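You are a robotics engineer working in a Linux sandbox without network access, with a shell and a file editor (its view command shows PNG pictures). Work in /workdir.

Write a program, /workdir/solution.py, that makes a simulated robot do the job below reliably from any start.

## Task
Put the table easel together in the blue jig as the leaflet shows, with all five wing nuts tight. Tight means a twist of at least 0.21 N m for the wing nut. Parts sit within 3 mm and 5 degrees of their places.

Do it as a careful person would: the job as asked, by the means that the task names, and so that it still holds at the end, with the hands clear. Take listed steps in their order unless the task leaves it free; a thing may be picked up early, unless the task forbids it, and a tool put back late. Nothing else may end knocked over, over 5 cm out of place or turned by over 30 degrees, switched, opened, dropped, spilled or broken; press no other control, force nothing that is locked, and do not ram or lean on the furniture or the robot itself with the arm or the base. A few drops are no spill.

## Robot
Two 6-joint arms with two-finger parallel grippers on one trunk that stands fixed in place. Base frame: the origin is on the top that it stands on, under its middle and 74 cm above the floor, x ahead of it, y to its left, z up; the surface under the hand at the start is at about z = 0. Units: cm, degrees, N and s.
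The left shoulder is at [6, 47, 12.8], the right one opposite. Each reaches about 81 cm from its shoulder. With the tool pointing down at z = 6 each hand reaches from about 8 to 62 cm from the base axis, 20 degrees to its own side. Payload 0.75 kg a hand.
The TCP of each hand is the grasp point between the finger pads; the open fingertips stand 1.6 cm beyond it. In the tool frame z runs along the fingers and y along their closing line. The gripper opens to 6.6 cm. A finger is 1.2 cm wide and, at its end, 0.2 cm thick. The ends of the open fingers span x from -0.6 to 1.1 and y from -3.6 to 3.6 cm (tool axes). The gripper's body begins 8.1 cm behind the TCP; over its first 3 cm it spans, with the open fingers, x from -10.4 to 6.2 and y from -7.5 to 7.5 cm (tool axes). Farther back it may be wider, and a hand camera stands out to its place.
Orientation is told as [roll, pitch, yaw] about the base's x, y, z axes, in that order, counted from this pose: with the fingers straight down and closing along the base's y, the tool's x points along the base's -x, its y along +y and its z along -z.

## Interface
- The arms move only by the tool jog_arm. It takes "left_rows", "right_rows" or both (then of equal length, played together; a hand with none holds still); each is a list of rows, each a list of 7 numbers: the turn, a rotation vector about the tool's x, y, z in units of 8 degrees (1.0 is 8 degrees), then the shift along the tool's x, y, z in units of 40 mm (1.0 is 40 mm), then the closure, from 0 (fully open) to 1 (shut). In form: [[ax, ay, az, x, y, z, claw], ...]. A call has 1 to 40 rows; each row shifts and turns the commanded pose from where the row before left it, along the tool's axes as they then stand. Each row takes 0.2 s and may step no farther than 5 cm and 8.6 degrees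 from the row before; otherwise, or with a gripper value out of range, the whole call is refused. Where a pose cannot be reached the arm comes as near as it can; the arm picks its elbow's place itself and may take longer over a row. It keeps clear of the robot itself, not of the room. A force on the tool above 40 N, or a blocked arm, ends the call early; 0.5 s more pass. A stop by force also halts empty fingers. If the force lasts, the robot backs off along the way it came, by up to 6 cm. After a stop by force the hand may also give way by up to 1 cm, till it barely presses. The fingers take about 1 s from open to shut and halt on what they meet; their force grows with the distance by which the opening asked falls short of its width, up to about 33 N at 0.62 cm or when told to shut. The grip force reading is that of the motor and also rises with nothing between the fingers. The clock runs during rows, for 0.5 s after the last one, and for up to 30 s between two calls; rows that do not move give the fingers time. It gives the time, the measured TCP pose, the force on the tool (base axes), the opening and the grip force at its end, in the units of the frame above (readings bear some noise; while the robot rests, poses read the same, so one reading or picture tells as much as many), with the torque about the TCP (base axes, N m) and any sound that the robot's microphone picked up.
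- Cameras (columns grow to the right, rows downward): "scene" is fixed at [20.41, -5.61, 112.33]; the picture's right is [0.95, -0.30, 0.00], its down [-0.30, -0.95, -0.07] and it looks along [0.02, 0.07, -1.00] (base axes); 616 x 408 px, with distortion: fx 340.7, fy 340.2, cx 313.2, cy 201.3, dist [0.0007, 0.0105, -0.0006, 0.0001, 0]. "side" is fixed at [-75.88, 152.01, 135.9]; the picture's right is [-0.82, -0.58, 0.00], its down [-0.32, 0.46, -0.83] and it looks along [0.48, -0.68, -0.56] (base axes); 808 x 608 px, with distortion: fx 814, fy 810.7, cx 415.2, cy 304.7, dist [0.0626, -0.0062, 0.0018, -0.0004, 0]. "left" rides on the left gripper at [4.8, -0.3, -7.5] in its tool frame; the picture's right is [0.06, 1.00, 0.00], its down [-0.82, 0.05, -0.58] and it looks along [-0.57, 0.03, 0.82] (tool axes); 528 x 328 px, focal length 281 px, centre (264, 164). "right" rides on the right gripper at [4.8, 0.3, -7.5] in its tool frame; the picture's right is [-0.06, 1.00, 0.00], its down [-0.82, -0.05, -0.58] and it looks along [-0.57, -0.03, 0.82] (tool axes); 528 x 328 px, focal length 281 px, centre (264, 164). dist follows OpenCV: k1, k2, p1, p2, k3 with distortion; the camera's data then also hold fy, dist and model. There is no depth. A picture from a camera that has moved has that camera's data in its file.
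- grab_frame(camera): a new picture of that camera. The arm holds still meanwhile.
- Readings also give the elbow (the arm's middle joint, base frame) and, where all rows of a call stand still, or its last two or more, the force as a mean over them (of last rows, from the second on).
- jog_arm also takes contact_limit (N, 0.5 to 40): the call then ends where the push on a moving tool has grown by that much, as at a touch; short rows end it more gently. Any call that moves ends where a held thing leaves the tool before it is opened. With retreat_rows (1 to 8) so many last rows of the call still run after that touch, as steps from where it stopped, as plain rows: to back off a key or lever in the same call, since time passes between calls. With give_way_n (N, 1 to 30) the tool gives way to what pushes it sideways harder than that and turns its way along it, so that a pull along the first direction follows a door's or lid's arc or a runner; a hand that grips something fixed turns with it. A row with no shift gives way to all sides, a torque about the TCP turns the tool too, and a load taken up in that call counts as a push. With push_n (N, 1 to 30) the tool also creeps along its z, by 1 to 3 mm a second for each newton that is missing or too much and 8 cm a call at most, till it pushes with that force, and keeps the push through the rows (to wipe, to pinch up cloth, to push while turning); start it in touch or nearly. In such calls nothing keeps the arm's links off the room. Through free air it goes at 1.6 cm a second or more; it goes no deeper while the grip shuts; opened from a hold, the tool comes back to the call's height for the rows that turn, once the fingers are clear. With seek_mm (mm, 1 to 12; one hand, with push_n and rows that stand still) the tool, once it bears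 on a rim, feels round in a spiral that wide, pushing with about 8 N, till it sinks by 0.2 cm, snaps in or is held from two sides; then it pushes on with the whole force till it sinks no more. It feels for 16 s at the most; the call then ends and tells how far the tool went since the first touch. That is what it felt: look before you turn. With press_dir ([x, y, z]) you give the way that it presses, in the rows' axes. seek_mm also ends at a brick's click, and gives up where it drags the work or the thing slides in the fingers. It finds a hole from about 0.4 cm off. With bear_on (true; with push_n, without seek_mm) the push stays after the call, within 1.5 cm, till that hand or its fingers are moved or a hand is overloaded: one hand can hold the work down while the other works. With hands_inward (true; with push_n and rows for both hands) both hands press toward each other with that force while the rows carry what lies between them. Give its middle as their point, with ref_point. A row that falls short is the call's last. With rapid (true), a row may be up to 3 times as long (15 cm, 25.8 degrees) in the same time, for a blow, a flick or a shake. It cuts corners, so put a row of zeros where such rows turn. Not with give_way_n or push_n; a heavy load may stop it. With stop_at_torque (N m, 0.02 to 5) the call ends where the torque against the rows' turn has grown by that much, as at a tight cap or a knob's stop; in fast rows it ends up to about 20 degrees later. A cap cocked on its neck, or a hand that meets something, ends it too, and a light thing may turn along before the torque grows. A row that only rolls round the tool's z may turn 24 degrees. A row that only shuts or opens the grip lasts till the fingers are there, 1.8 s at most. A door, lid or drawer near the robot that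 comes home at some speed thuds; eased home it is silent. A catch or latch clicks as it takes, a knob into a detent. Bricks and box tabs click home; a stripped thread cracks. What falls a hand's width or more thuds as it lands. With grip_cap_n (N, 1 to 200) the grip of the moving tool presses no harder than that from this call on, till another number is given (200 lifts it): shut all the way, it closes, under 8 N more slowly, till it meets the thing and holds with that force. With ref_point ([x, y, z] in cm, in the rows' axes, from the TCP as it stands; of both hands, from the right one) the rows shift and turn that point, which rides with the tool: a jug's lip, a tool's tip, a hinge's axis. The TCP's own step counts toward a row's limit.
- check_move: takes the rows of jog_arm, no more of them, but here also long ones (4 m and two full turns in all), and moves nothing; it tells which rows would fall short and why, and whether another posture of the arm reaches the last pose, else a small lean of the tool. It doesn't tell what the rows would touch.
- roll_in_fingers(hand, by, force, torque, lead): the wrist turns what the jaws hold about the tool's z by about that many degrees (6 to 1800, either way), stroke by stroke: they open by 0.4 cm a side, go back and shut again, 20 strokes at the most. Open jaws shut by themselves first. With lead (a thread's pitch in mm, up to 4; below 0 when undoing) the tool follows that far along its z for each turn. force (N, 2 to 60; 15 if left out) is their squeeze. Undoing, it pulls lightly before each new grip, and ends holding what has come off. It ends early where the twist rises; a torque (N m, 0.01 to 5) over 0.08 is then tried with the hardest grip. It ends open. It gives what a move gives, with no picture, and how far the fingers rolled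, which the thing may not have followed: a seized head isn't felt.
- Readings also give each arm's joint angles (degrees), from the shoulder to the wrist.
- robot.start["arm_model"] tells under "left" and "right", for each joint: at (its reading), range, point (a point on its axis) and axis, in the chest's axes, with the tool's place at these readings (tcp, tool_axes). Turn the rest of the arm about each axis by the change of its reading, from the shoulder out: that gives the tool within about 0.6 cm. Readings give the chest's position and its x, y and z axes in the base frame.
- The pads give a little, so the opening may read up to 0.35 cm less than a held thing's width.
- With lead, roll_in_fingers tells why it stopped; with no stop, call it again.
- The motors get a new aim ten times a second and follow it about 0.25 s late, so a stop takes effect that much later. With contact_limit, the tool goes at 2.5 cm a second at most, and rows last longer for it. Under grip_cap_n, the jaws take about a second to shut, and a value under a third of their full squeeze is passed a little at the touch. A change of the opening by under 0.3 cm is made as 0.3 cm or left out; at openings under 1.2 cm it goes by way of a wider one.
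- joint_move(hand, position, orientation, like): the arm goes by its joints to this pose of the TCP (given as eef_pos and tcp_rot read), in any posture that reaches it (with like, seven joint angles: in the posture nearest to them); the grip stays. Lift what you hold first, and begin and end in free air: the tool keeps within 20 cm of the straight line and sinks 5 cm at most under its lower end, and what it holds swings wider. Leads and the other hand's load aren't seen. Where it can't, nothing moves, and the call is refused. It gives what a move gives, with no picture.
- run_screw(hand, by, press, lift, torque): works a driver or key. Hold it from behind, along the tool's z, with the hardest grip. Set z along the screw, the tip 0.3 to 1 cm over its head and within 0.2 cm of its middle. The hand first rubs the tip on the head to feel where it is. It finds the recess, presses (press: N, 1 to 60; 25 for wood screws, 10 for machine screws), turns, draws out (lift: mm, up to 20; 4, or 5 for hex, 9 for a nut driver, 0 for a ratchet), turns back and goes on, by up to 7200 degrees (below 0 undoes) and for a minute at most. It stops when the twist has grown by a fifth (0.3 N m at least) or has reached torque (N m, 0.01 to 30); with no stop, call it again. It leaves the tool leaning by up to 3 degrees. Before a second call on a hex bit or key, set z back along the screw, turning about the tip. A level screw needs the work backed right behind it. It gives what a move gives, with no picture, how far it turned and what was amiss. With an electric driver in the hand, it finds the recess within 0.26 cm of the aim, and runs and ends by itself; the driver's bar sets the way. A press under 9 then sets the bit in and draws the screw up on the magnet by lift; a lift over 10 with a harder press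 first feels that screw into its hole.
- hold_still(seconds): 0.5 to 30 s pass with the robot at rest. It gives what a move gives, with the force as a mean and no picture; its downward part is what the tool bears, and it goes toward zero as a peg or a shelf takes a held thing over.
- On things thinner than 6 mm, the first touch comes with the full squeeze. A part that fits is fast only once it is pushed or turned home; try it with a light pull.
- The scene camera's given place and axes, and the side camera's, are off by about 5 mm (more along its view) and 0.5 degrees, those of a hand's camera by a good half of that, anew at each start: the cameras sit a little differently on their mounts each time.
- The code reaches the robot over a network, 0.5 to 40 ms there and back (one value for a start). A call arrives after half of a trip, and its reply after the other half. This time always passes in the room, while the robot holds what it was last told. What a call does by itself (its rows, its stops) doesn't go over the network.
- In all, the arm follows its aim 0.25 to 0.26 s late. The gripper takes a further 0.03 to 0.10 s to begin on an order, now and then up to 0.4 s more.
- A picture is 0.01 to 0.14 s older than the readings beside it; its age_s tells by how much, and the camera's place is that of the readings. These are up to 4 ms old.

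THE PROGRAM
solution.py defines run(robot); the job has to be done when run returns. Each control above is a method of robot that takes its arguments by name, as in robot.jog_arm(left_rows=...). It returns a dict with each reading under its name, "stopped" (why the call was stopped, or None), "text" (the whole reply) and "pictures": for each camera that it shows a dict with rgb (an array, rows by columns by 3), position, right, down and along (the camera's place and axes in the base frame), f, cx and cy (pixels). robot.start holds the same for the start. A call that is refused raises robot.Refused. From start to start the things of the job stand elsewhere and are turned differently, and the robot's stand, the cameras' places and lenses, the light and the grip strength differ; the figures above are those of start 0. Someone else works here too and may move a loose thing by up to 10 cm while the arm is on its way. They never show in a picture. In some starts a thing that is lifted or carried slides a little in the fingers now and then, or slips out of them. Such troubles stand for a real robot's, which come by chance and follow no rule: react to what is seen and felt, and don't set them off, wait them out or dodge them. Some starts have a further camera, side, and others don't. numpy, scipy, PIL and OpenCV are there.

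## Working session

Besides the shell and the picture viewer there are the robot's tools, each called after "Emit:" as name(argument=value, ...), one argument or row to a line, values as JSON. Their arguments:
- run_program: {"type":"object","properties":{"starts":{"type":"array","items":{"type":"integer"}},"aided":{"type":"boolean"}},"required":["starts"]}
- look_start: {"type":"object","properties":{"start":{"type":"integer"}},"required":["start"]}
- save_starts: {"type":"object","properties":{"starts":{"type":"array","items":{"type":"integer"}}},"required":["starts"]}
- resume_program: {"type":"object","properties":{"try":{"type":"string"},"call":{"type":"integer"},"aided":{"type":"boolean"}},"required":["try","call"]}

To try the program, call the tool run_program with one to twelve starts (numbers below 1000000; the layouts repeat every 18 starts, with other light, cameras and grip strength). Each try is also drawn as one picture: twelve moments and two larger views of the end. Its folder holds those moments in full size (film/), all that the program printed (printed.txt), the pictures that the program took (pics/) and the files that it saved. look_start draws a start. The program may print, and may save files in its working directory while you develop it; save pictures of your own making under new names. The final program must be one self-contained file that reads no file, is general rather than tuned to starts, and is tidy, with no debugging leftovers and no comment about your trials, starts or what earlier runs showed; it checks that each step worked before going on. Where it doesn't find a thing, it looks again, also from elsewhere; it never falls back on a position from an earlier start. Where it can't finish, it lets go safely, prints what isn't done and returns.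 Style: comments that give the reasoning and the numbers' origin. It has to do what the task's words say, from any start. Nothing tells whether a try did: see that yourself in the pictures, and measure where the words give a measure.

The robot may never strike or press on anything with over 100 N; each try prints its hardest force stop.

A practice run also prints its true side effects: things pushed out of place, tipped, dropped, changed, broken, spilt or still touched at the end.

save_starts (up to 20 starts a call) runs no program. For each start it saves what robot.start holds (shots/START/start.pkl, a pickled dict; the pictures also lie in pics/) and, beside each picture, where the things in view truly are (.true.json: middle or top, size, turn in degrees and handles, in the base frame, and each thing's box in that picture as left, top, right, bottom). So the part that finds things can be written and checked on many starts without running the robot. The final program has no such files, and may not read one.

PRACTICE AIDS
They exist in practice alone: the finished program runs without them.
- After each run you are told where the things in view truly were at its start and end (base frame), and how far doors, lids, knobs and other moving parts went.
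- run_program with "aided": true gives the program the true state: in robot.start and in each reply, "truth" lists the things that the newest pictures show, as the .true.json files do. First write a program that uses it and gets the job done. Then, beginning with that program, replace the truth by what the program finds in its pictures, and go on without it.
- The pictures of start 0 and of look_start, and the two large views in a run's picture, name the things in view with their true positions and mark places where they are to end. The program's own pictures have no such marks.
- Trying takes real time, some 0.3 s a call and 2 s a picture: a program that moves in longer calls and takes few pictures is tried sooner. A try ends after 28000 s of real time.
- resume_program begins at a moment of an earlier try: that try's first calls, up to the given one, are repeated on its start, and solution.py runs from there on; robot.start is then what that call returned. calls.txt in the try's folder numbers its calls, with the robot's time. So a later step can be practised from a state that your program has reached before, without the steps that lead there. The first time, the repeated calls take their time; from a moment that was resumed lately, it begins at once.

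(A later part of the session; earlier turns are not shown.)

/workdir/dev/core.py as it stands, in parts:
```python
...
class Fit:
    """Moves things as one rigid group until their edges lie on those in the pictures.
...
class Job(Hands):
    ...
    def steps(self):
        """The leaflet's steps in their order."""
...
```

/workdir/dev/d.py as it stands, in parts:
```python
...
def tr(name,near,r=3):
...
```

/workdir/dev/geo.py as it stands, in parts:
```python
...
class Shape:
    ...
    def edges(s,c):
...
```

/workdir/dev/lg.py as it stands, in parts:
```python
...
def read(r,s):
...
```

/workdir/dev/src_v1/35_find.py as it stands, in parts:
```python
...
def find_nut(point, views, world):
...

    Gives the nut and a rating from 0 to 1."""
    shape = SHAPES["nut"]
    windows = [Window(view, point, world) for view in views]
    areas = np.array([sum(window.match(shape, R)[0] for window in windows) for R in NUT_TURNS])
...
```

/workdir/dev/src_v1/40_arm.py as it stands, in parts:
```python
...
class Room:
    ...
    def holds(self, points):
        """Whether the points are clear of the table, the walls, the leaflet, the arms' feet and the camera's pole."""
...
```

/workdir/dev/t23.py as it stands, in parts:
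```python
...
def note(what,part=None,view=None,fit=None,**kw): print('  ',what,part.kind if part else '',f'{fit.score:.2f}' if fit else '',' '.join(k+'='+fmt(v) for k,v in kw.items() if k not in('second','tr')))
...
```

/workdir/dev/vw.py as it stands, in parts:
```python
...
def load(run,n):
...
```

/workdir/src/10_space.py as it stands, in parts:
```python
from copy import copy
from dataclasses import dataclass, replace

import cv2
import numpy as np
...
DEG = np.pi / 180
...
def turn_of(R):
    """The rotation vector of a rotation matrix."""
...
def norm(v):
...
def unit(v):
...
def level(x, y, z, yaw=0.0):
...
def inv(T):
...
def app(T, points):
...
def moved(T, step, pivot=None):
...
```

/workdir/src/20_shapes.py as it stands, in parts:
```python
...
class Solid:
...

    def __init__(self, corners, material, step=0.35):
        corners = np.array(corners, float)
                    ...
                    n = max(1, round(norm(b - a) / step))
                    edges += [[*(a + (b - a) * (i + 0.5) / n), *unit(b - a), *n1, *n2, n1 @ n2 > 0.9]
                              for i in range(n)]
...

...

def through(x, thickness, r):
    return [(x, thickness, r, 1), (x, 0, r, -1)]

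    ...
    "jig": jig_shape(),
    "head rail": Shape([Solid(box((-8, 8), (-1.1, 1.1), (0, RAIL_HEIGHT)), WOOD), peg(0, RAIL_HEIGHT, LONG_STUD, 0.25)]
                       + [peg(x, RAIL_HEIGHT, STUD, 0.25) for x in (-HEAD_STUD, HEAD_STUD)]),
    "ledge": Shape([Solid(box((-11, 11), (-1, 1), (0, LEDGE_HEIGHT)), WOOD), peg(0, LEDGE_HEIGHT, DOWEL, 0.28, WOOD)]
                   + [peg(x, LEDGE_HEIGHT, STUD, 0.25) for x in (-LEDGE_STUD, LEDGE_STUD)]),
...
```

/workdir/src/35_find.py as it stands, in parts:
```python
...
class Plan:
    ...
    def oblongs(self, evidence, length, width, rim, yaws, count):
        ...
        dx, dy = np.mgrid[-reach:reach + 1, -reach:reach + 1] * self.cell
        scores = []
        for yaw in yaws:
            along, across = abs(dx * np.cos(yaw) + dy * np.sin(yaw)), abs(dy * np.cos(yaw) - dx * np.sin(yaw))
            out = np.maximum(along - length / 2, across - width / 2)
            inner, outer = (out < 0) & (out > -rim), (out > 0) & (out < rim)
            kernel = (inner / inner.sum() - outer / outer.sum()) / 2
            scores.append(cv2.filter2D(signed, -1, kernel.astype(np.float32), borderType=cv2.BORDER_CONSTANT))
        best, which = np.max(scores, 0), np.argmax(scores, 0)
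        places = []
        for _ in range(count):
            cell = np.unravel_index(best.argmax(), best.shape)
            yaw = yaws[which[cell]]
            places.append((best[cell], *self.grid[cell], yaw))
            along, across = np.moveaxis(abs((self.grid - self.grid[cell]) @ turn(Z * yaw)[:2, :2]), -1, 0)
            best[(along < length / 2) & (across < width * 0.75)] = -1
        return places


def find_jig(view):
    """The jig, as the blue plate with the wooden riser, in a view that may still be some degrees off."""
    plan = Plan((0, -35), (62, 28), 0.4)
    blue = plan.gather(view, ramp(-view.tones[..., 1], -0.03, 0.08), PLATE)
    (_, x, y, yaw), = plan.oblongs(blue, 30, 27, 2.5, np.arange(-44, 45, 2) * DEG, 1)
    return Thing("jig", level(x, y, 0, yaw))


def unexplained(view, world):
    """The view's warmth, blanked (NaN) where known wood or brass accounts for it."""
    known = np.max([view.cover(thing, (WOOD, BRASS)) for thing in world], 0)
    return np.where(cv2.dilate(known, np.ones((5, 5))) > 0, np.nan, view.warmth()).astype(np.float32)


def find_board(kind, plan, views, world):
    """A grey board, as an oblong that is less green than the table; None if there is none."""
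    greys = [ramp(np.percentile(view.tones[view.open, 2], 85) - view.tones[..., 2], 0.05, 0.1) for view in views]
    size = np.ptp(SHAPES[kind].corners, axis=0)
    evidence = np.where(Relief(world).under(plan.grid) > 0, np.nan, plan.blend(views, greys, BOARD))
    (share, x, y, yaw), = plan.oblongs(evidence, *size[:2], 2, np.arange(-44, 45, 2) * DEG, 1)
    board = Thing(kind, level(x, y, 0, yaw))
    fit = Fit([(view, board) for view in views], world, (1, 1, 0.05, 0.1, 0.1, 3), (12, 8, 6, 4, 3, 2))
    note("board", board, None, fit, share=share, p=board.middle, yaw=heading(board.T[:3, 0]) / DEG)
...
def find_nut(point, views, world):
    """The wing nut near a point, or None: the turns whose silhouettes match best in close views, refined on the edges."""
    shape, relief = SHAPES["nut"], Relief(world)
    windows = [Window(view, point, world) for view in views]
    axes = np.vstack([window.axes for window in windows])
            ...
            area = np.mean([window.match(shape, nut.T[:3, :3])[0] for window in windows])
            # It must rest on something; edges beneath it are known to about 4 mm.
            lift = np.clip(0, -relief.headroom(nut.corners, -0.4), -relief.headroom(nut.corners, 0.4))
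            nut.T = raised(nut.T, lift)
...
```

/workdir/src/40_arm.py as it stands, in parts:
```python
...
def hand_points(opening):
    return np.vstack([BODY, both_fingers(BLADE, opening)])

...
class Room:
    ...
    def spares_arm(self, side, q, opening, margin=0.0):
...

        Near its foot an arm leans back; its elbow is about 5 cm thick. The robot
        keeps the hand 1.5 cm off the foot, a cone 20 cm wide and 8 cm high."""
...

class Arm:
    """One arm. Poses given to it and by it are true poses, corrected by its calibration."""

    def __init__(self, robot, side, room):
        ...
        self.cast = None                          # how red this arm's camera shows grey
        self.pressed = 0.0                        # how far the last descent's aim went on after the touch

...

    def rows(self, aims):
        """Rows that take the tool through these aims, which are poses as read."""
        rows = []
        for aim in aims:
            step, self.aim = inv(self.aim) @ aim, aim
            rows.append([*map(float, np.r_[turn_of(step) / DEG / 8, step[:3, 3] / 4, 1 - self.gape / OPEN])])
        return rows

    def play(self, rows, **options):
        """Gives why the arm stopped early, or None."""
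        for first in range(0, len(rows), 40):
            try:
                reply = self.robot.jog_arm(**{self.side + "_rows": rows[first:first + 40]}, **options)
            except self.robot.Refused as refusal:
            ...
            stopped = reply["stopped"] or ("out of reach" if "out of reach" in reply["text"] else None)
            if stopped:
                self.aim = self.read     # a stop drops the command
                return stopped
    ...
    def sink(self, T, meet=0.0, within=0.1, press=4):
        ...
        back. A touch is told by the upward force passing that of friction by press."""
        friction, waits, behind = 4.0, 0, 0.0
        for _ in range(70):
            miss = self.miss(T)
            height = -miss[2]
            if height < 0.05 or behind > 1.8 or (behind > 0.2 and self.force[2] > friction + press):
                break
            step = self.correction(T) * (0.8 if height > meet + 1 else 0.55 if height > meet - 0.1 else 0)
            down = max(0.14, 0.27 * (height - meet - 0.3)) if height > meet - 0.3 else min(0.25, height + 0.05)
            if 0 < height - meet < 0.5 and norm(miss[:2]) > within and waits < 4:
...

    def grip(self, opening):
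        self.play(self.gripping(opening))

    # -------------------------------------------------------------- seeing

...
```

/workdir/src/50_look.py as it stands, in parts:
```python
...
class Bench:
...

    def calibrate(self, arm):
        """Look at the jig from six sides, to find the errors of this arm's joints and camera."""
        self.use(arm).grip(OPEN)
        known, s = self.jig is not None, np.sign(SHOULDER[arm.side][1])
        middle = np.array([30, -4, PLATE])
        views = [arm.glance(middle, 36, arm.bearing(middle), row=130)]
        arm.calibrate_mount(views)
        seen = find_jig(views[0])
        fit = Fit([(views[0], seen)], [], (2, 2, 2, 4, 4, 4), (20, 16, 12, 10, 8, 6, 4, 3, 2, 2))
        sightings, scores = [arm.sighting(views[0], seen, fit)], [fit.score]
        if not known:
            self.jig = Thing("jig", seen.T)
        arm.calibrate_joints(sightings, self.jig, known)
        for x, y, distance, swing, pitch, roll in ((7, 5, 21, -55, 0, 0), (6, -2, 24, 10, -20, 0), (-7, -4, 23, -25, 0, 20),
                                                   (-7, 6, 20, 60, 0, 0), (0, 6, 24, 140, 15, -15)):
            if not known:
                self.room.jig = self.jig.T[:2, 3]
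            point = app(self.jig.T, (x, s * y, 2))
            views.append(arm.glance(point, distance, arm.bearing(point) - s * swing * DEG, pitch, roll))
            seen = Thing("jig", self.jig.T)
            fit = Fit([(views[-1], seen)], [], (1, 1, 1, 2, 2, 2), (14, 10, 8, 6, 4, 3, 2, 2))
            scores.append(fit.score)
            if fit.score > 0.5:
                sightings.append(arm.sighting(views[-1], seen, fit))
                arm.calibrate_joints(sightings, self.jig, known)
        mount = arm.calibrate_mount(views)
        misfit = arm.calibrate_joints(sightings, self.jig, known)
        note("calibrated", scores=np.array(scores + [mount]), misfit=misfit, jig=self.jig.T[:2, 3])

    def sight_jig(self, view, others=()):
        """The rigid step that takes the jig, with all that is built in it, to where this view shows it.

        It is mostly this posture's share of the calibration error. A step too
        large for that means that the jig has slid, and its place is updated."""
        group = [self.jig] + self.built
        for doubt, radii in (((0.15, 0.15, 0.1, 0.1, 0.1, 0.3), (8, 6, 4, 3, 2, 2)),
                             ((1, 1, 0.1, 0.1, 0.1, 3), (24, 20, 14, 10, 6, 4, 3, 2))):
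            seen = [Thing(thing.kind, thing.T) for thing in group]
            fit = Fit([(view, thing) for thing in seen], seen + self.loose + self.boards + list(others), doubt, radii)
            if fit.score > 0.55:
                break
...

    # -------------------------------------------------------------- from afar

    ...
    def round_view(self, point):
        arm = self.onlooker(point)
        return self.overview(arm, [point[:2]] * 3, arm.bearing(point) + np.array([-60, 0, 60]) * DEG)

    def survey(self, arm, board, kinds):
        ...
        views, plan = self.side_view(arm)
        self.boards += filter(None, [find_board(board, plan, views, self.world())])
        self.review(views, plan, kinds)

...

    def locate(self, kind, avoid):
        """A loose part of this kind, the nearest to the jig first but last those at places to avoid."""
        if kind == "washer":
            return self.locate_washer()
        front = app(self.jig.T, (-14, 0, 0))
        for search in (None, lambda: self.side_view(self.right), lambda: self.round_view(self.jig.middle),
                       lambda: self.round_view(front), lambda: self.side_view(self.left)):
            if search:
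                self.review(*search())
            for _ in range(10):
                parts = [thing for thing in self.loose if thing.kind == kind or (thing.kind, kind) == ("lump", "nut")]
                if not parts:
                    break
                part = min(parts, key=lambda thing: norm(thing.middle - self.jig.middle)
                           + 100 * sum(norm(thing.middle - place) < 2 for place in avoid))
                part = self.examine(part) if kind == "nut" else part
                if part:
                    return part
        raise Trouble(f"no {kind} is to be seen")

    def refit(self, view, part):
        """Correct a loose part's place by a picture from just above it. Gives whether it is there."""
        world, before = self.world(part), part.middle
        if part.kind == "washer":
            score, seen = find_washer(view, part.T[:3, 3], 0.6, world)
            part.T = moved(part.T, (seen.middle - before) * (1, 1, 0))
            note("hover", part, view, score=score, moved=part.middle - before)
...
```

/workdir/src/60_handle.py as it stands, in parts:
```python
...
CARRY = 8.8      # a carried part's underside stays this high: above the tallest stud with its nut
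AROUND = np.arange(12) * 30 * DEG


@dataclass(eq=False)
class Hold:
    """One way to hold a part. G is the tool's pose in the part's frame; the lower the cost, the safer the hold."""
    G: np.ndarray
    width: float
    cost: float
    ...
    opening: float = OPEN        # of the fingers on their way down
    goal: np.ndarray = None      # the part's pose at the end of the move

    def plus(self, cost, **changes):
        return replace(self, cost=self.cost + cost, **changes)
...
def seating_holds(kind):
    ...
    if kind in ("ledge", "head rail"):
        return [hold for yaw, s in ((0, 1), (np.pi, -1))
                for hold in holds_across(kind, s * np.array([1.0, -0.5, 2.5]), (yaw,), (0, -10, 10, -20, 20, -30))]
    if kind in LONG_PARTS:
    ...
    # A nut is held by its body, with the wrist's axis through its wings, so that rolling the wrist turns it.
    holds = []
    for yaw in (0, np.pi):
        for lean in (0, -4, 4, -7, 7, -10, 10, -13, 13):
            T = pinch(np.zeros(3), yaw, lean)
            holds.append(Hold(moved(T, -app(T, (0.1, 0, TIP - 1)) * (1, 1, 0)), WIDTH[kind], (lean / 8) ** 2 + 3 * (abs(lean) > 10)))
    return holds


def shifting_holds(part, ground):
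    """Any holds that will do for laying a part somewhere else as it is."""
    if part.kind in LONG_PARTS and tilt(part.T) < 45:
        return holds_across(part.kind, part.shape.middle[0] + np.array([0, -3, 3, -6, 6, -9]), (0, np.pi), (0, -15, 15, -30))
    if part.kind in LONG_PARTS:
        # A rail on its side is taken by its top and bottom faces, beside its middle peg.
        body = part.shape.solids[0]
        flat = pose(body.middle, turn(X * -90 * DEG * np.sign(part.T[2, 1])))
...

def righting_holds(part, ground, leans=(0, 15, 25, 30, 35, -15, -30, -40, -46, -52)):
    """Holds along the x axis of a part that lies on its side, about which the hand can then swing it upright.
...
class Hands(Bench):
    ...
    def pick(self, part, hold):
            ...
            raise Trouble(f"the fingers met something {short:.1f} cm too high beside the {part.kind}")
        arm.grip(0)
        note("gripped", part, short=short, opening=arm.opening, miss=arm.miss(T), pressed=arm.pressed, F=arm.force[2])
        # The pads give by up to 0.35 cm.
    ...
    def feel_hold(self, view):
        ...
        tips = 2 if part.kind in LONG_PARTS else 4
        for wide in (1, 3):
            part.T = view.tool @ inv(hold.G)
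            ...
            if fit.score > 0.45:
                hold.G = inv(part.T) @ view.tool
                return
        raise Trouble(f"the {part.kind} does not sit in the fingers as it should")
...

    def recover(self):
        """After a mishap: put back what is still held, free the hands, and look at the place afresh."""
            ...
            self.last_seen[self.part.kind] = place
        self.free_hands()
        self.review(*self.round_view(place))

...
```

```bash
cd /workdir; cp -r src src_027; cat > /tmp/ed1.py <<'E'
import re
def sub(f,a,b,n=1):
    p='/workdir/src/'+f; s=open(p).read()
    assert s.count(a)>=1,(f,a[:60]); assert n==0 or s.count(a)==n,(f,a[:60],s.count(a))
    open(p,'w').write(s.replace(a,b))
def between(f,a,b,new):
    p='/workdir/src/'+f; s=open(p).read(); i=s.index(a); j=s.index(b,i) if b else len(s)
    open(p,'w').write(s[:i]+new+s[j:])
E
cat > /tmp/e1.py <<'E'
exec(open('/tmp/ed1.py').read())
# ---- shapes
sub('20_shapes.py','def __init__(self, corners, material, step=0.35):','def __init__(self, corners, material, step=0.35, shallow=25):')
sub('20_shapes.py','*n1, *n2, n1 @ n2 > 0.9]','*n1, *n2, n1 @ n2 > np.cos(shallow * DEG)]')
sub('20_shapes.py','def through(x, thickness, r):','''def bar(half_length, half_width, height, bevel=0.2):
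    """A rail's wood, with its rounded long edges."""
    xs = -half_length, half_length
    return Solid(box(xs, (-half_width, half_width), (bevel, height - bevel))
                 + box(xs, (bevel - half_width, half_width - bevel), (0, height)), WOOD, shallow=50)


def through(x, thickness, r):''')
sub('20_shapes.py','Solid(box((-8, 8), (-1.1, 1.1), (0, RAIL_HEIGHT)), WOOD)','bar(8, 1.1, RAIL_HEIGHT)')
sub('20_shapes.py','Solid(box((-11, 11), (-1, 1), (0, LEDGE_HEIGHT)), WOOD)','bar(11, 1, LEDGE_HEIGHT)')
# ---- arm
f='40_arm.py'
sub(f,'both_fingers(BLADE, opening)])','both_fingers(BLADE + MID_BLADE, opening)])')
between(f,'        Near its foot an arm leans back;','\n\nclass Arm:','''        Near its foot an arm leans back; its elbow is about 5 cm thick. The room
        that the robot keeps round the five-sided foot was measured with check_move."""
        points = app(tool_of(side, q), hand_points(opening))
        out, z = points[..., :2] - SHOULDER[side][:2], points[..., 2]
        foot = np.interp(z, (8, 11, 15.5, 18), (12, 8, 8, 0)) - 0.6 * np.cos(5 * heading(out)) * (z < 11)
        return (elbow_of(side, q)[..., 1] > self.jig[1] - 50.6 + margin) & (norm(out) > foot + margin).all(-1)
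''')
between(f,'    def rows(self, aims):','    def play(','''    def rows(self, aims):
        """Rows that take the tool through these aims, which are poses as read. A row may be 5 cm and 8.6 degrees long."""
        rows = []
        for aim in aims:
            start, whole = self.aim, gap(aim, self.aim)
            count = int(max(norm(whole[:3]) / 4.8, norm(whole[3:]) / DEG / 8.4)) + 1
            for k in range(count):
                reached = moved(start, whole * (k + 1) / count)
                step, self.aim = inv(self.aim) @ reached, reached
                rows.append([*map(float, np.r_[turn_of(step) / DEG / 8, step[:3, 3] / 4, 1 - self.gape / OPEN])])
        return rows

''')
sub(f,'''        if stopped:
            raise Trouble(f"the {self.side} arm was stopped: {stopped}")''','''        # Falling a little short does no harm, since every next step starts from the readings.
        if stopped and (stopped != "out of reach" or norm(gap(aims[-1], self.read) * (1, 1, 1, 15, 15, 15)) > 3):
            raise Trouble(f"the {self.side} arm was stopped: {stopped}")''')
sub(f,'''        friction, waits, behind = 4.0, 0, 0.0
''','''        # The arm gives 8 N a cm at 50 cm from its shoulder but 50 N at 20 cm, so there it feels in shorter steps.
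        feel = np.clip(0.005 * norm(T[:2, 3] - SHOULDER[self.side][:2]), 0.09, 0.25)
        friction, waits, behind = 4.0, 0, 0.0
''')
sub(f,'behind > 1.8 or (behind > 0.2 and','behind > 7 * feel or (behind > 0.8 * feel and')
sub(f,'down = max(0.14, 0.27 * (height - meet - 0.3)) if height > meet - 0.3 else min(0.25, height + 0.05)','down = max(min(0.14, feel), 0.27 * (height - meet - 0.3)) if height > meet - 0.3 else min(feel, height + 0.05)')
between(f,'    def grip(self, opening):','    # -------------------------------------------------------------- seeing','''    def grip(self, opening, lift=0.0):
        """Work the fingers, after raising the aim by lift. A stop by force halts them, so they get a second order."""
        if self.play(self.rows([self.nudged(Z * lift)] if lift else []) + self.gripping(opening)):
            self.play(self.gripping(opening))

''')
# ---- find
sub('35_find.py','shape, relief = SHAPES["nut"], Relief(world)\n','shape = SHAPES["nut"]\n')
sub('35_find.py','''            # It must rest on something; edges beneath it are known to about 4 mm.
''','''            # It must rest on something that does not merely overhang it; edges beneath it are known to about 4 mm.
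            relief = Relief([thing for thing in world if thing.corners[:, 2].min() < nut.middle[2]])
''')
# ---- look
f='50_look.py'
between(f,'    def calibrate(self, arm):','    # -------------------------------------------------------------- from afar','''    def calibrate(self, arm):
        """Look at the jig from six sides, to find the errors of this arm's joints and camera. The right arm comes first."""
        self.use(arm).grip(OPEN)
        known, s = arm is self.left, np.sign(SHOULDER[arm.side][1])
        arm.offsets, arm.shift = np.zeros(6), np.zeros(3)
        middle = np.array([30, -4, PLATE])
        views = [arm.glance(middle, 36, arm.bearing(middle) + next(arm.whims), row=130)]
        arm.calibrate_mount(views)
        seen = find_jig(views[0])
        fit = Fit([(views[0], seen)], [], (2, 2, 2, 4, 4, 4), (20, 16, 12, 10, 8, 6, 4, 3, 2, 2))
        if fit.score < 0.4:
            raise Trouble(f"the {arm.side} camera does not find the jig")
        sightings = [arm.sighting(views[0], seen, fit)]
        if not known:
            self.jig = Thing("jig", seen.T)
        arm.calibrate_joints(sightings, self.jig, known)
        for x, y, distance, swing, pitch, roll in ((7, 5, 21, -55, 0, 0), (6, -2, 24, 10, -20, 0), (-7, -4, 23, -25, 0, 20),
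                                                   (-7, 6, 20, 60, 0, 0), (0, 6, 24, 140, 15, -15)):
            if not known:
                self.room.jig = self.jig.T[:2, 3]
            point = app(self.jig.T, (x, s * y, 2))
            views.append(arm.glance(point, distance, arm.bearing(point) - s * swing * DEG, pitch, roll))
            seen = Thing("jig", self.jig.T)
            fit = Fit([(views[-1], seen)], [], (1, 1, 1, 2, 2, 2), (14, 10, 8, 6, 4, 3, 2, 2))
            if fit.score > 0.5:
                sightings.append(arm.sighting(views[-1], seen, fit))
                arm.calibrate_joints(sightings, self.jig, known)
        arm.calibrate_mount(views)
        misfit = arm.calibrate_joints(sightings, self.jig, known)
        note("calibrated", n=len(sightings), misfit=misfit, jig=self.jig.T[:2, 3])
        # The misfit is in standard deviations.
        if len(sightings) < 4 or misfit > 2.5:
            raise Trouble(f"the {arm.side} camera's views of the jig do not agree")

    def sight_jig(self, view, others=(), anywhere=False):
        """The rigid step that takes the jig, with all that is built in it, to where this view shows it; None if it does not.

        The step is mostly this posture's share of the calibration error. One too
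        large for that means that the jig has slid, and its place is updated."""
        group, rated = [self.jig] + self.built, []
        near, far = ((0.15, 0.15, 0.1, 0.1, 0.1, 0.3), (8, 6, 4, 3, 2, 2)), ((1, 1, 0.1, 0.1, 0.1, 3), (24, 20, 14, 10, 6, 4, 3, 2))
        # A wider search finds false matches more easily, so it has to fit clearly better.
        for handicap, (doubt, radii) in ((0, near), (0.1, far), (0.25, far))[:2 + anywhere]:
            start = find_jig(view).T @ inv(self.jig.T) if handicap > 0.1 else np.eye(4)
            seen = [Thing(thing.kind, start @ thing.T) for thing in group]
            fit = Fit([(view, thing) for thing in seen], seen + self.loose + self.boards + list(others), doubt, radii)
            rated.append((fit.score * min(1, fit.count / (20 + 300 * handicap)) - handicap, fit.count, seen[0].T))
            if rated[-1][0] > 0.55:
                break
        rating, count, T = max(rated, key=lambda entry: entry[0])
        if rating < 0.55 and not anywhere: note("jig", None, view, r=np.array([r[0] for r in rated]), n=count, moved=gap(T, self.jig.T))
        if rating < 0.3:
            return None
        flat = level(*T[:2, 3], 0, heading(T[:3, 0]))
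        if count > 100 and rating > 0.4 and norm(app(flat, self.jig.shape.corners) - self.jig.corners).max() > 0.5:
            slide = flat @ inv(self.jig.T)
            note("JIG SLID", None, view, r=rating, n=count, by=gap(flat, self.jig.T))
            for thing in group:
                thing.T = slide @ thing.T
        return T @ inv(self.jig.T)

    def align(self, views, others=(), anywhere=False):
        """Correct the views' poses by the jig where they show it."""
        for view in views:
            step = self.sight_jig(view, others, anywhere)
            view.T = view.T if step is None else inv(step) @ view.T

''')
sub(f,'''        return self.overview(arm, [point[:2]] * 3, arm.bearing(point) + np.array([-60, 0, 60]) * DEG)
''','''        views, plan = self.overview(arm, [point[:2]] * 3, arm.bearing(point) + np.array([-60, 0, 60]) * DEG + next(arm.whims))
        if norm(point - self.jig.middle) < 22:
            self.align(views, anywhere=True)
        return views, plan
''')
sub(f,'''        self.boards += filter(None, [find_board(board, plan, views, self.world())])
''','''        if all(thing.kind != board for thing in self.boards):
            self.boards += filter(None, [find_board(board, plan, views, self.world())])
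''')
between(f,'    def locate(self, kind, avoid):','    def refit(','''    def locate(self, kind, avoid):
        """A loose part of this kind, the nearest to the jig first but last those at places to avoid."""
        if kind == "washer":
            return self.locate_washer()

        def remoteness(thing):
            # A lump on the jig is most often a rim of what is built there.
            doubtful = thing.kind == "lump" and thing.T[2, 3] > PLATE - 0.1
            return norm(thing.middle - self.jig.middle) + 150 * doubtful + 100 * sum(norm(thing.middle - place) < 2 for place in avoid)

        front = app(self.jig.T, (-14, 0, 0))
        for search in (None, lambda: self.side_view(self.right), lambda: self.round_view(self.jig.middle),
                       lambda: self.round_view(front), lambda: self.side_view(self.left)):
            if search:
                self.review(*search())
            for _ in range(5):
                parts = [thing for thing in self.loose if thing.kind == kind or (thing.kind, kind) == ("lump", "nut")]
                part = min(parts, key=remoteness, default=None)
                if part is None or (search is None and part.kind == "lump" and part.T[2, 3] > PLATE - 0.1):
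                    break
                part = self.examine(part) if kind == "nut" else part
                if part:
                    return part
        raise Trouble(f"no {kind} is to be seen")

''')
sub('40_arm.py','''        self.pressed = 0.0 ''','''        self.whims = cycle(np.array([0, 20, -20]) * DEG)     # so that a second look is taken from elsewhere
        self.pressed = 0.0 ''')
sub('10_space.py','from dataclasses import dataclass, replace\n','from dataclasses import dataclass, replace\nfrom itertools import cycle\n')
# ---- handle
f='60_handle.py'
sub(f,'''        return [hold for yaw, s in ((0, 1), (np.pi, -1))
                for hold in holds_across(kind, s * np.array([1.0, -0.5, 2.5]), (yaw,), (0, -10, 10, -20, 20, -30))]''',
'''        # The first place puts a peg almost under the camera, where it shows the rail's place lengthwise best.
        places = np.array([1.5, 0, -1.5] if kind == "ledge" else [-2.5, -1, 1])
        return [hold for yaw, s in ((0, 1), (np.pi, -1)) for hold in holds_across(kind, s * places, (yaw,), (0, -10, 10, -20, 20, -30))]''')
between(f,'''    holds = []
    for yaw in heading(part.T[:3, 0]) + np.arange(24)''','def righting_holds','''    holds = []
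    for cost, *ends in NUT_PINCHES if part.kind == "nut" else WASHER_PINCHES:
        a, b = app(part.T, ends)
        width = norm((b - a)[:2])
        if abs(b[2] - a[2]) > 0.45 * width:
            continue
        # The pads are 1 cm wide, so they may be turned until each end lies 0.3 cm off their middle.
        for half, skew, rise, lean in product((-1, 1), (0, -1, 1), (0, 0.3, 0.6, 1.1), (0, -15, 15, -30, 30)):
            if rise == 0 or (ground + rise < min(a[2], b[2]) + 0.1 and abs(lean) < 20):
                T = pinch(np.r_[(a + b)[:2] / 2, ground + rise], heading(b - a) + half * np.pi / 2 + skew * 0.6 / width, lean)
                holds.append(Hold(inv(part.T) @ T, width, cost + abs(skew) + 2 * rise + (lean / 30) ** 2, False))
    return holds


''')
sub(f,'''AROUND = np.arange(12) * 30 * DEG
''','''AROUND = np.arange(12) * 30 * DEG

# Pairs of points between which a small part can be pinched, with their costs. A nut goes best by its body or its
# wing tips, else from the top of one wing to the body's foot; a finger between both wings would get wedged there.
NUT_PINCHES = ([(0, (0, -NUT_BODY, 0.4), (0, NUT_BODY, 0.4)), (0, *((s * WING_TIP[0], 0, WING_TIP[1]) for s in (-1, 1)))]
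               + [(cost, (s * top, 0, 1.75), (s * foot, 0, 0)) for cost, top, foot in ((2, 1.48, -NUT_BODY), (4, 1.2, 0.3)) for s in (-1, 1)])
WASHER_PINCHES = [(0, point, point * (-1, -1, 1)) for point in np.array(disc(0, 0.1, WASHER_RADIUS, 8)[:4])]
''')
sub('10_space.py','from itertools import cycle\n','from itertools import cycle, product\n')
sub(f,'''        arm.grip(0)
        note("gripped"''','''        arm.grip(0, arm.pressed)
        note("gripped"''')
between(f,'''        for wide in (1, 3):''','    def recover(self):','''        scores = []
        for wide in (1, 3):
            part.T = view.tool @ inv(hold.G)
            radii = (12, 8, 6, 4, 3, 2) if part.kind in LONG_PARTS else (8, 6, 4, 3, 2, 2)
            fit = Fit([(view, part)], self.world(), (0.3 * wide, 0.05, 0.15 * wide, 0.7, tips * wide, spin),
                      (24, 18) * (wide > 1) + radii, view.tool[:3, :3])
            note("held", part, view, fit, marks=fit.marks, G=gap(inv(view.tool) @ part.T, inv(hold.G)))
            scores.append(fit.score)
            if fit.score > 0.4 + 0.025 * wide:
                hold.G = inv(part.T) @ view.tool
                return
        # Over a ground of its own colour a part shows too few edges to be measured; the last measure then stands.
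        part.T = view.tool @ inv(hold.G)
        if max(scores) < 0.3 and not self.hold.measured:
            raise Trouble(f"the {part.kind} does not sit in the fingers as it should")

    def sighted(self, T, view):
        """Where a view shows a pose T that is given in the jig's frame."""
        step = self.sight_jig(view, [self.part])
        if step is None:
            raise Trouble("the jig is no longer where it was")
        return step @ self.jig.T @ T

    def aimed(self, seat):
        """The tool pose that puts the held part in its seat (a pose in the jig's frame), by a new picture of both."""
        view = self.hold.arm.see()
        self.feel_hold(view)
        return self.sighted(seat, view) @ self.hold.G

    def set_down(self, seat, depth):
        """Lower the held part into its seat; depth is how far it sinks once it meets its studs or guides."""
        arm, kind = self.hold.arm, self.part.kind
        rail, nut = kind in ("ledge", "head rail"), kind == "nut"
        self.carry(raised(self.jig.T @ seat, depth + 2.6))
        # The pictures are least sure along the pads, so later tries feel to either side by what the bevels take in.
        for k, side in enumerate((0, 1, -1, 2, -2, 0)):
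            arm.sink(raised(self.aimed(seat), depth + 1), 0, 0.3)
            T = self.aimed(seat)
            T = moved(T, unit(T[:3, 0] * (1, 1, 0)) * side * (0.22 if rail else 0 if nut else 0.09))
            if not arm.reaches(T, arm.opening, 1):
                break
            short = arm.sink(raised(T, -0.2), depth + 0.2, 0.09 if kind in LONG_PARTS else 0.07, 7 if rail else 4) - 0.2
            note("lowered", self.part, short=short, miss=arm.miss(T), force=arm.force, pressed=arm.pressed)
            # A nut sinks too little for its height to tell, so a picture must show it on the stud's axis.
            aside = norm(arm.miss(self.aimed(seat))[:2]) if nut else 0
            if nut: note("aside", aside=aside, tr=tr("wing nut", self.part.middle))
            # A rail with one end on a guide is only 0.35 cm too high in its middle.
            if short < (0.22 + 0.03 * k if rail else max(0.45, depth - 1)) and aside < 0.15:
                return
            arm.withdraw(depth + 3.2 - short)
        raise Trouble(f"the {kind} does not go into its seat")

''')
sub(f,'''                hold.G = inv(part.T) @ view.tool
                return''','''                hold.G, hold.measured = inv(part.T) @ view.tool, True
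                return''')
sub(f,'if max(scores) < 0.3 and not self.hold.measured:','if max(scores) < 0.3 and not hold.measured:')
sub(f,'''    goal: np.ndarray = None      # the part's pose at the end of the move
''','''    goal: np.ndarray = None      # the part's pose at the end of the move
    measured: bool = False       # whether a picture has shown the part in the fingers
''')
sub(f,'''        self.free_hands()
        self.review(*self.round_view(place))''','''        self.free_hands()
        self.review(*self.round_view(place))''')
E
python /tmp/e1.py && python dev/build.py core && grep -h calibrated runs/02[4-7]_*/notes.txt | sed 's/.*scores=//' | cut -c1-50 | sort -t= -k2 | tail -4;  grep -h calibrated runs/02[4-7]_*/notes.txt | sed 's/.*scores=//' | sort | head -3; ls runs/027_start0/v*.pkl | wc -l; grep -h "placed" runs/027_start{0,14}/notes.txt | cut -c1-125
```

```text
0.96,0.99,0.92,0.92,0.86,0.90,0.98 misfit=3.77 jig
0.90,0.97,0.93,0.84,0.79,0.88,0.99 misfit=4.66 jig
0.98,0.99,0.95,0.94,0.84,0.80,0.98 misfit=5.03 jig
0.98,0.99,0.91,0.88,0.77,0.94,0.97 misfit=5.21 jig
0.82,0.99,0.88,0.91,0.88,0.83,0.99 misfit=0.66 jig=34.25,-6.09
0.83,0.97,0.96,0.85,0.85,0.86,0.98 misfit=0.61 jig=30.97,-1.81
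0.84,0.97,0.97,0.98,0.92,0.93,1.00 misfit=0.64 jig=31.21,-1.67
1336
[121|174s] placed ledge 0.93/120 #23 off=0.24 gap=0.03,0.11,-0.12,0.40,0.09,0.12 second=#22 tr=[21.5,-1.6,4.3]y-90.0t0
[220|304s] placed head rail 0.84/164 #36 off=0.10 gap=0.01,0.04,0.07,0.14,-0.01,0.03 second=#35 tr=[39.5,-1.6,5.7]y-90.0t0
[320|422s] placed leg 0.93/214 #42 off=0.14 gap=0.10,0.09,-0.02,0.88,0.34,0.04 second=#41 tr=[28.9,-9.4,5.6]y-80.0t0
[379|489s] placed leg 0.91/151 #47 off=0.12 gap=0.07,-0.03,0.02,-0.05,0.18,-0.06 second=#46 tr=[28.9,6.3,5.6]y-100.0t0
[472|601s] placed mast 0.92/171 #56 off=0.14 gap=-0.02,-0.03,0.12,-0.14,-0.06,0.03 second=#55 tr=[33.4,-1.7,5.6]y-90.0t0
[527|662s] placed prop 0.93/142 #61 off=0.21 gap=0.04,-0.02,0.20,-0.42,-0.74,-0.01 second=#60 tr=None
[581|726s] placed washer 0.65/66 #70 off=0.18 gap=0.02,0.02,0.18,0.51,-0.13,-0.00 second=#69 tr=[39.5,-1.6,6.6]y-74.0t0
[706|947s] placed nut 0.87/119 #81 off=0.06 gap=0.01,-0.05,-0.01,-0.08,-0.06,-2.12 second=#80 tr=[21.6,-10.8,7.0]y-30.0t0
[827|1169s] placed nut 0.80/123 #94 off=0.02 gap=0.01,-0.01,-0.00,-0.19,-0.08,-2.60 second=#93 tr=[39.9,-7.6,7.0]y145.0t0
[124|176s] placed ledge 0.92/120 #23 off=0.20 gap=0.05,0.04,-0.18,-0.09,-0.42,0.10 second=#22 tr=[16.5,-6.6,4.3]y90.0t0
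[391|450s] placed head rail 0.87/85 #41 off=0.10 gap=0.01,0.03,-0.07,-0.17,-0.22,-0.02 second=#40 tr=[34.5,-6.6,5.7]y90.0t0
[485|558s] placed leg 0.76/217 #47 off=0.23 gap=0.10,0.12,0.02,0.76,0.52,0.43 second=#46 tr=[23.9,-14.4,5.6]y-80.0t0
[542|623s] placed leg 0.93/157 #52 off=0.14 gap=0.12,-0.07,0.02,0.32,-0.17,0.01 second=#51 tr=[23.9,1.2,5.6]y-100.0t0
[594|682s] placed mast 0.93/163 #57 off=0.13 gap=-0.03,-0.05,0.08,0.25,-0.22,-0.19 second=#56 tr=[28.4,-6.6,5.6]y-90.0t0
[645|740s] placed prop 0.94/137 #62 off=0.29 gap=0.04,0.10,0.20,-0.37,-1.06,0.67 second=#61 tr=None
[703|807s] placed washer 0.51/67 #69 off=0.23 gap=-0.04,0.06,0.22,0.10,-0.08,-0.01 second=#68 tr=[34.5,-6.6,6.6]y-95.0t0
[994|1295s] placed nut 0.79/125 #101 off=0.06 gap=-0.05,-0.03,0.03,0.13,-0.30,-2.17 second=#100 tr=[16.5,-15.6,7.0]y-37.0t0
[1141|1580s] placed nut 0.78/126 #120 off=0.04 gap=0.03,0.02,0.01,0.17,0.01,-1.21 second=#119 tr=[34.6,-12.4,7.0]y-46.0t0
```

```bash
cd /workdir; grep "calibrated" runs/02[3-7]_*/notes.txt | awk '{split($4,a,"="); if (a[2]>1.2) print}' | cut -c1-140; ls runs/027_start0 | grep -v "^v[0-9]" | tr '\n' ' '; python - <<'E'
import json,pickle
d=json.load(open('/workdir/shots/0/pics/000_scene.true.json')); print([k for k in d]); print([t for t in d['things'] if t['name'] in('thick washer','hinged prop')])
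f=open('/workdir/runs/027_start0/log.pkl','rb'); k=0; last=None
while k<1010:
    n,kw,rep=pickle.load(f); k+=1
    s=[(t['name'][:8],t['centre'][2],t['tilt']) for t in rep.get('truth') or [] if t['name'] in('thick washer','hinged prop','wing nut') and t['centre'][2]>6 and abs(t['centre'][1]+1.6)<1.2]
    if k>500 and s and s!=last and len(s)>1: print(k,s); last=s
E
```

```text
runs/026_start0/notes.txt:[14|24s] calibrated scores=0.96,0.98,0.90,0.86,0.82,0.94,1.00 misfit=3.15 jig=31.50,-1.16
runs/026_start0/notes.txt:[44|70s] calibrated scores=0.99,0.97,0.95,0.84,0.90,0.77,0.99 misfit=2.09 jig=31.50,-1.16
runs/026_start11/notes.txt:[14|24s] calibrated scores=0.93,0.97,0.87,0.89,0.76,0.88,0.98 misfit=2.16 jig=31.36,-1.43
runs/026_start11/notes.txt:[44|71s] calibrated scores=0.98,0.97,0.93,0.94,0.88,0.79,0.97 misfit=3.01 jig=31.36,-1.43
runs/026_start13/notes.txt:[14|24s] calibrated scores=0.96,0.99,0.92,0.92,0.86,0.90,0.98 misfit=3.77 jig=34.23,-0.76
runs/026_start13/notes.txt:[44|70s] calibrated scores=0.98,0.97,0.95,0.94,0.91,0.83,0.97 misfit=3.73 jig=34.23,-0.76
runs/026_start14/notes.txt:[14|25s] calibrated scores=0.98,0.99,0.91,0.88,0.77,0.94,0.97 misfit=5.21 jig=26.14,-6.37
runs/026_start14/notes.txt:[44|71s] calibrated scores=0.98,0.99,0.95,0.94,0.84,0.80,0.98 misfit=5.03 jig=26.14,-6.37
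runs/026_start6/notes.txt:[14|24s] calibrated scores=0.90,0.97,0.93,0.84,0.79,0.88,0.99 misfit=4.66 jig=31.29,-0.82
runs/026_start6/notes.txt:[44|69s] calibrated scores=0.97,0.97,0.92,0.86,0.88,0.79,0.97 misfit=3.52 jig=31.29,-0.82
runs/026_start7/notes.txt:[14|23s] calibrated scores=0.94,0.99,0.83,0.86,0.79,0.94,0.99 misfit=3.52 jig=34.22,-6.40
runs/026_start7/notes.txt:[44|69s] calibrated scores=0.98,0.99,0.95,0.87,0.88,0.82,0.99 misfit=3.55 jig=34.22,-6.40
calls.txt ck_0.pkl ck_1.pkl ck_2.pkl ck_3.pkl ck_4.pkl ck_5.pkl ck_6.pkl ck_7.pkl ck_8.pkl ck_9.pkl film film.png log.pkl notes.txt pics printed.txt solution.py ['time_s', 'things']
[{'name': 'hinged prop', 'centre': [44.9, 27.3, 1.5], 'size': [2.0, 4.1, 0.8], 'yaw': -68.0, 'tilt': 0, 'foot_top_z': [1.1, 1.9], 'box': [353, 107, 365, 119]}, {'name': 'thick washer', 'centre': [42.0, -40.1, 2.1], 'size': [1.8, 1.8, 0.3], 'yaw': -90.0, 'tilt': 0, 'foot_top_z': [1.9, 2.2], 'box': [411, 311, 417, 316]}]
554 [('hinged p', 6.5, 0), ('thick wa', 9.8, 0)]
557 [('hinged p', 6.5, 0), ('thick wa', 9.7, 0)]
558 [('hinged p', 6.5, 0), ('thick wa', 9.1, 0)]
559 [('hinged p', 6.5, 0), ('thick wa', 9.0, 0)]
560 [('hinged p', 6.5, 0), ('thick wa', 8.6, 0)]
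562 [('hinged p', 6.5, 0), ('thick wa', 8.4, 0)]
563 [('hinged p', 6.5, 0), ('thick wa', 8.3, 0)]
566 [('hinged p', 6.5, 0), ('thick wa', 8.2, 0)]
567 [('hinged p', 6.5, 0), ('thick wa', 8.1, 0)]
568 [('hinged p', 6.5, 0), ('thick wa', 7.8, 0)]
569 [('hinged p', 6.5, 0), ('thick wa', 7.7, 0)]
570 [('hinged p', 6.5, 0), ('thick wa', 7.6, 0)]
572 [('hinged p', 6.5, 0), ('thick wa', 7.3, 0)]
573 [('hinged p', 6.5, 0), ('thick wa', 7.2, 0)]
574 [('hinged p', 6.5, 0), ('thick wa', 7.1, 0)]
575 [('hinged p', 6.5, 0), ('thick wa', 6.9, 0)]
577 [('hinged p', 6.5, 0), ('thick wa', 6.6, 0)]
796 [('hinged p', 6.6, 0), ('thick wa', 6.6, 0)]
797 [('hinged p', 6.5, 0), ('thick wa', 6.6, 0)]
798 [('hinged p', 6.6, 0), ('thick wa', 6.6, 0)]
801 [('hinged p', 6.5, 0), ('thick wa', 6.6, 0)]
802 [('hinged p', 6.8, 2), ('thick wa', 6.9, 2)]
803 [('hinged p', 6.5, 0), ('thick wa', 6.6, 0)]
814 [('hinged p', 6.6, 0), ('thick wa', 6.6, 0)]
815 [('hinged p', 6.5, 0), ('thick wa', 6.6, 0)]
820 [('hinged p', 6.5, 0), ('thick wa', 6.5, 0)]
821 [('hinged p', 6.5, 0), ('thick wa', 6.6, 0)]
932 [('hinged p', 6.5, 0), ('thick wa', 6.6, 0), ('wing nut', 10.1, 2)]
934 [('hinged p', 6.5, 0), ('thick wa', 6.6, 0), ('wing nut', 9.9, 1)]
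935 [('hinged p', 6.5, 0), ('thick wa', 6.6, 0), ('wing nut', 9.3, 1)]
937 [('hinged p', 6.5, 0), ('thick wa', 6.6, 0), ('wing nut', 8.7, 1)]
938 [('hinged p', 6.5, 0), ('thick wa', 6.6, 0), ('wing nut', 8.4, 1)]
939 [('hinged p', 6.5, 0), ('thick wa', 6.6, 0), ('wing nut', 8.2, 0)]
944 [('hinged p', 6.5, 0), ('thick wa', 6.5, 0), ('wing nut', 8.2, 0)]
949 [('hinged p', 6.5, 0), ('thick wa', 6.6, 0), ('wing nut', 8.1, 0)]
950 [('hinged p', 6.7, 1), ('thick wa', 6.8, 1), ('wing nut', 8.3, 1)]
951 [('hinged p', 6.5, 0), ('thick wa', 6.6, 0), ('wing nut', 8.1, 0)]
956 [('hinged p', 6.5, 0), ('thick wa', 6.5, 0), ('wing nut', 8.0, 0)]
957 [('hinged p', 6.5, 0), ('thick wa', 6.6, 0), ('wing nut', 8.0, 0)]
960 [('hinged p', 6.5, 0), ('thick wa', 6.5, 0), ('wing nut', 7.9, 0)]
961 [('hinged p', 6.5, 0), ('thick wa', 6.6, 0), ('wing nut', 7.9, 0)]
964 [('hinged p', 6.5, 0), ('thick wa', 6.6, 0), ('wing nut', 7.8, 0)]
968 [('hinged p', 6.5, 0), ('thick wa', 6.6, 0), ('wing nut', 7.7, 0)]
970 [('hinged p', 6.5, 0), ('thick wa', 6.5, 0), ('wing nut', 7.7, 0)]
971 [('hinged p', 6.5, 0), ('thick wa', 6.6, 0), ('wing nut', 7.7, 0)]
972 [('hinged p', 6.5, 0), ('thick wa', 6.5, 0), ('wing nut', 7.6, 0)]
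973 [('hinged p', 6.5, 0), ('thick wa', 6.6, 0), ('wing nut', 7.7, 0)]
```

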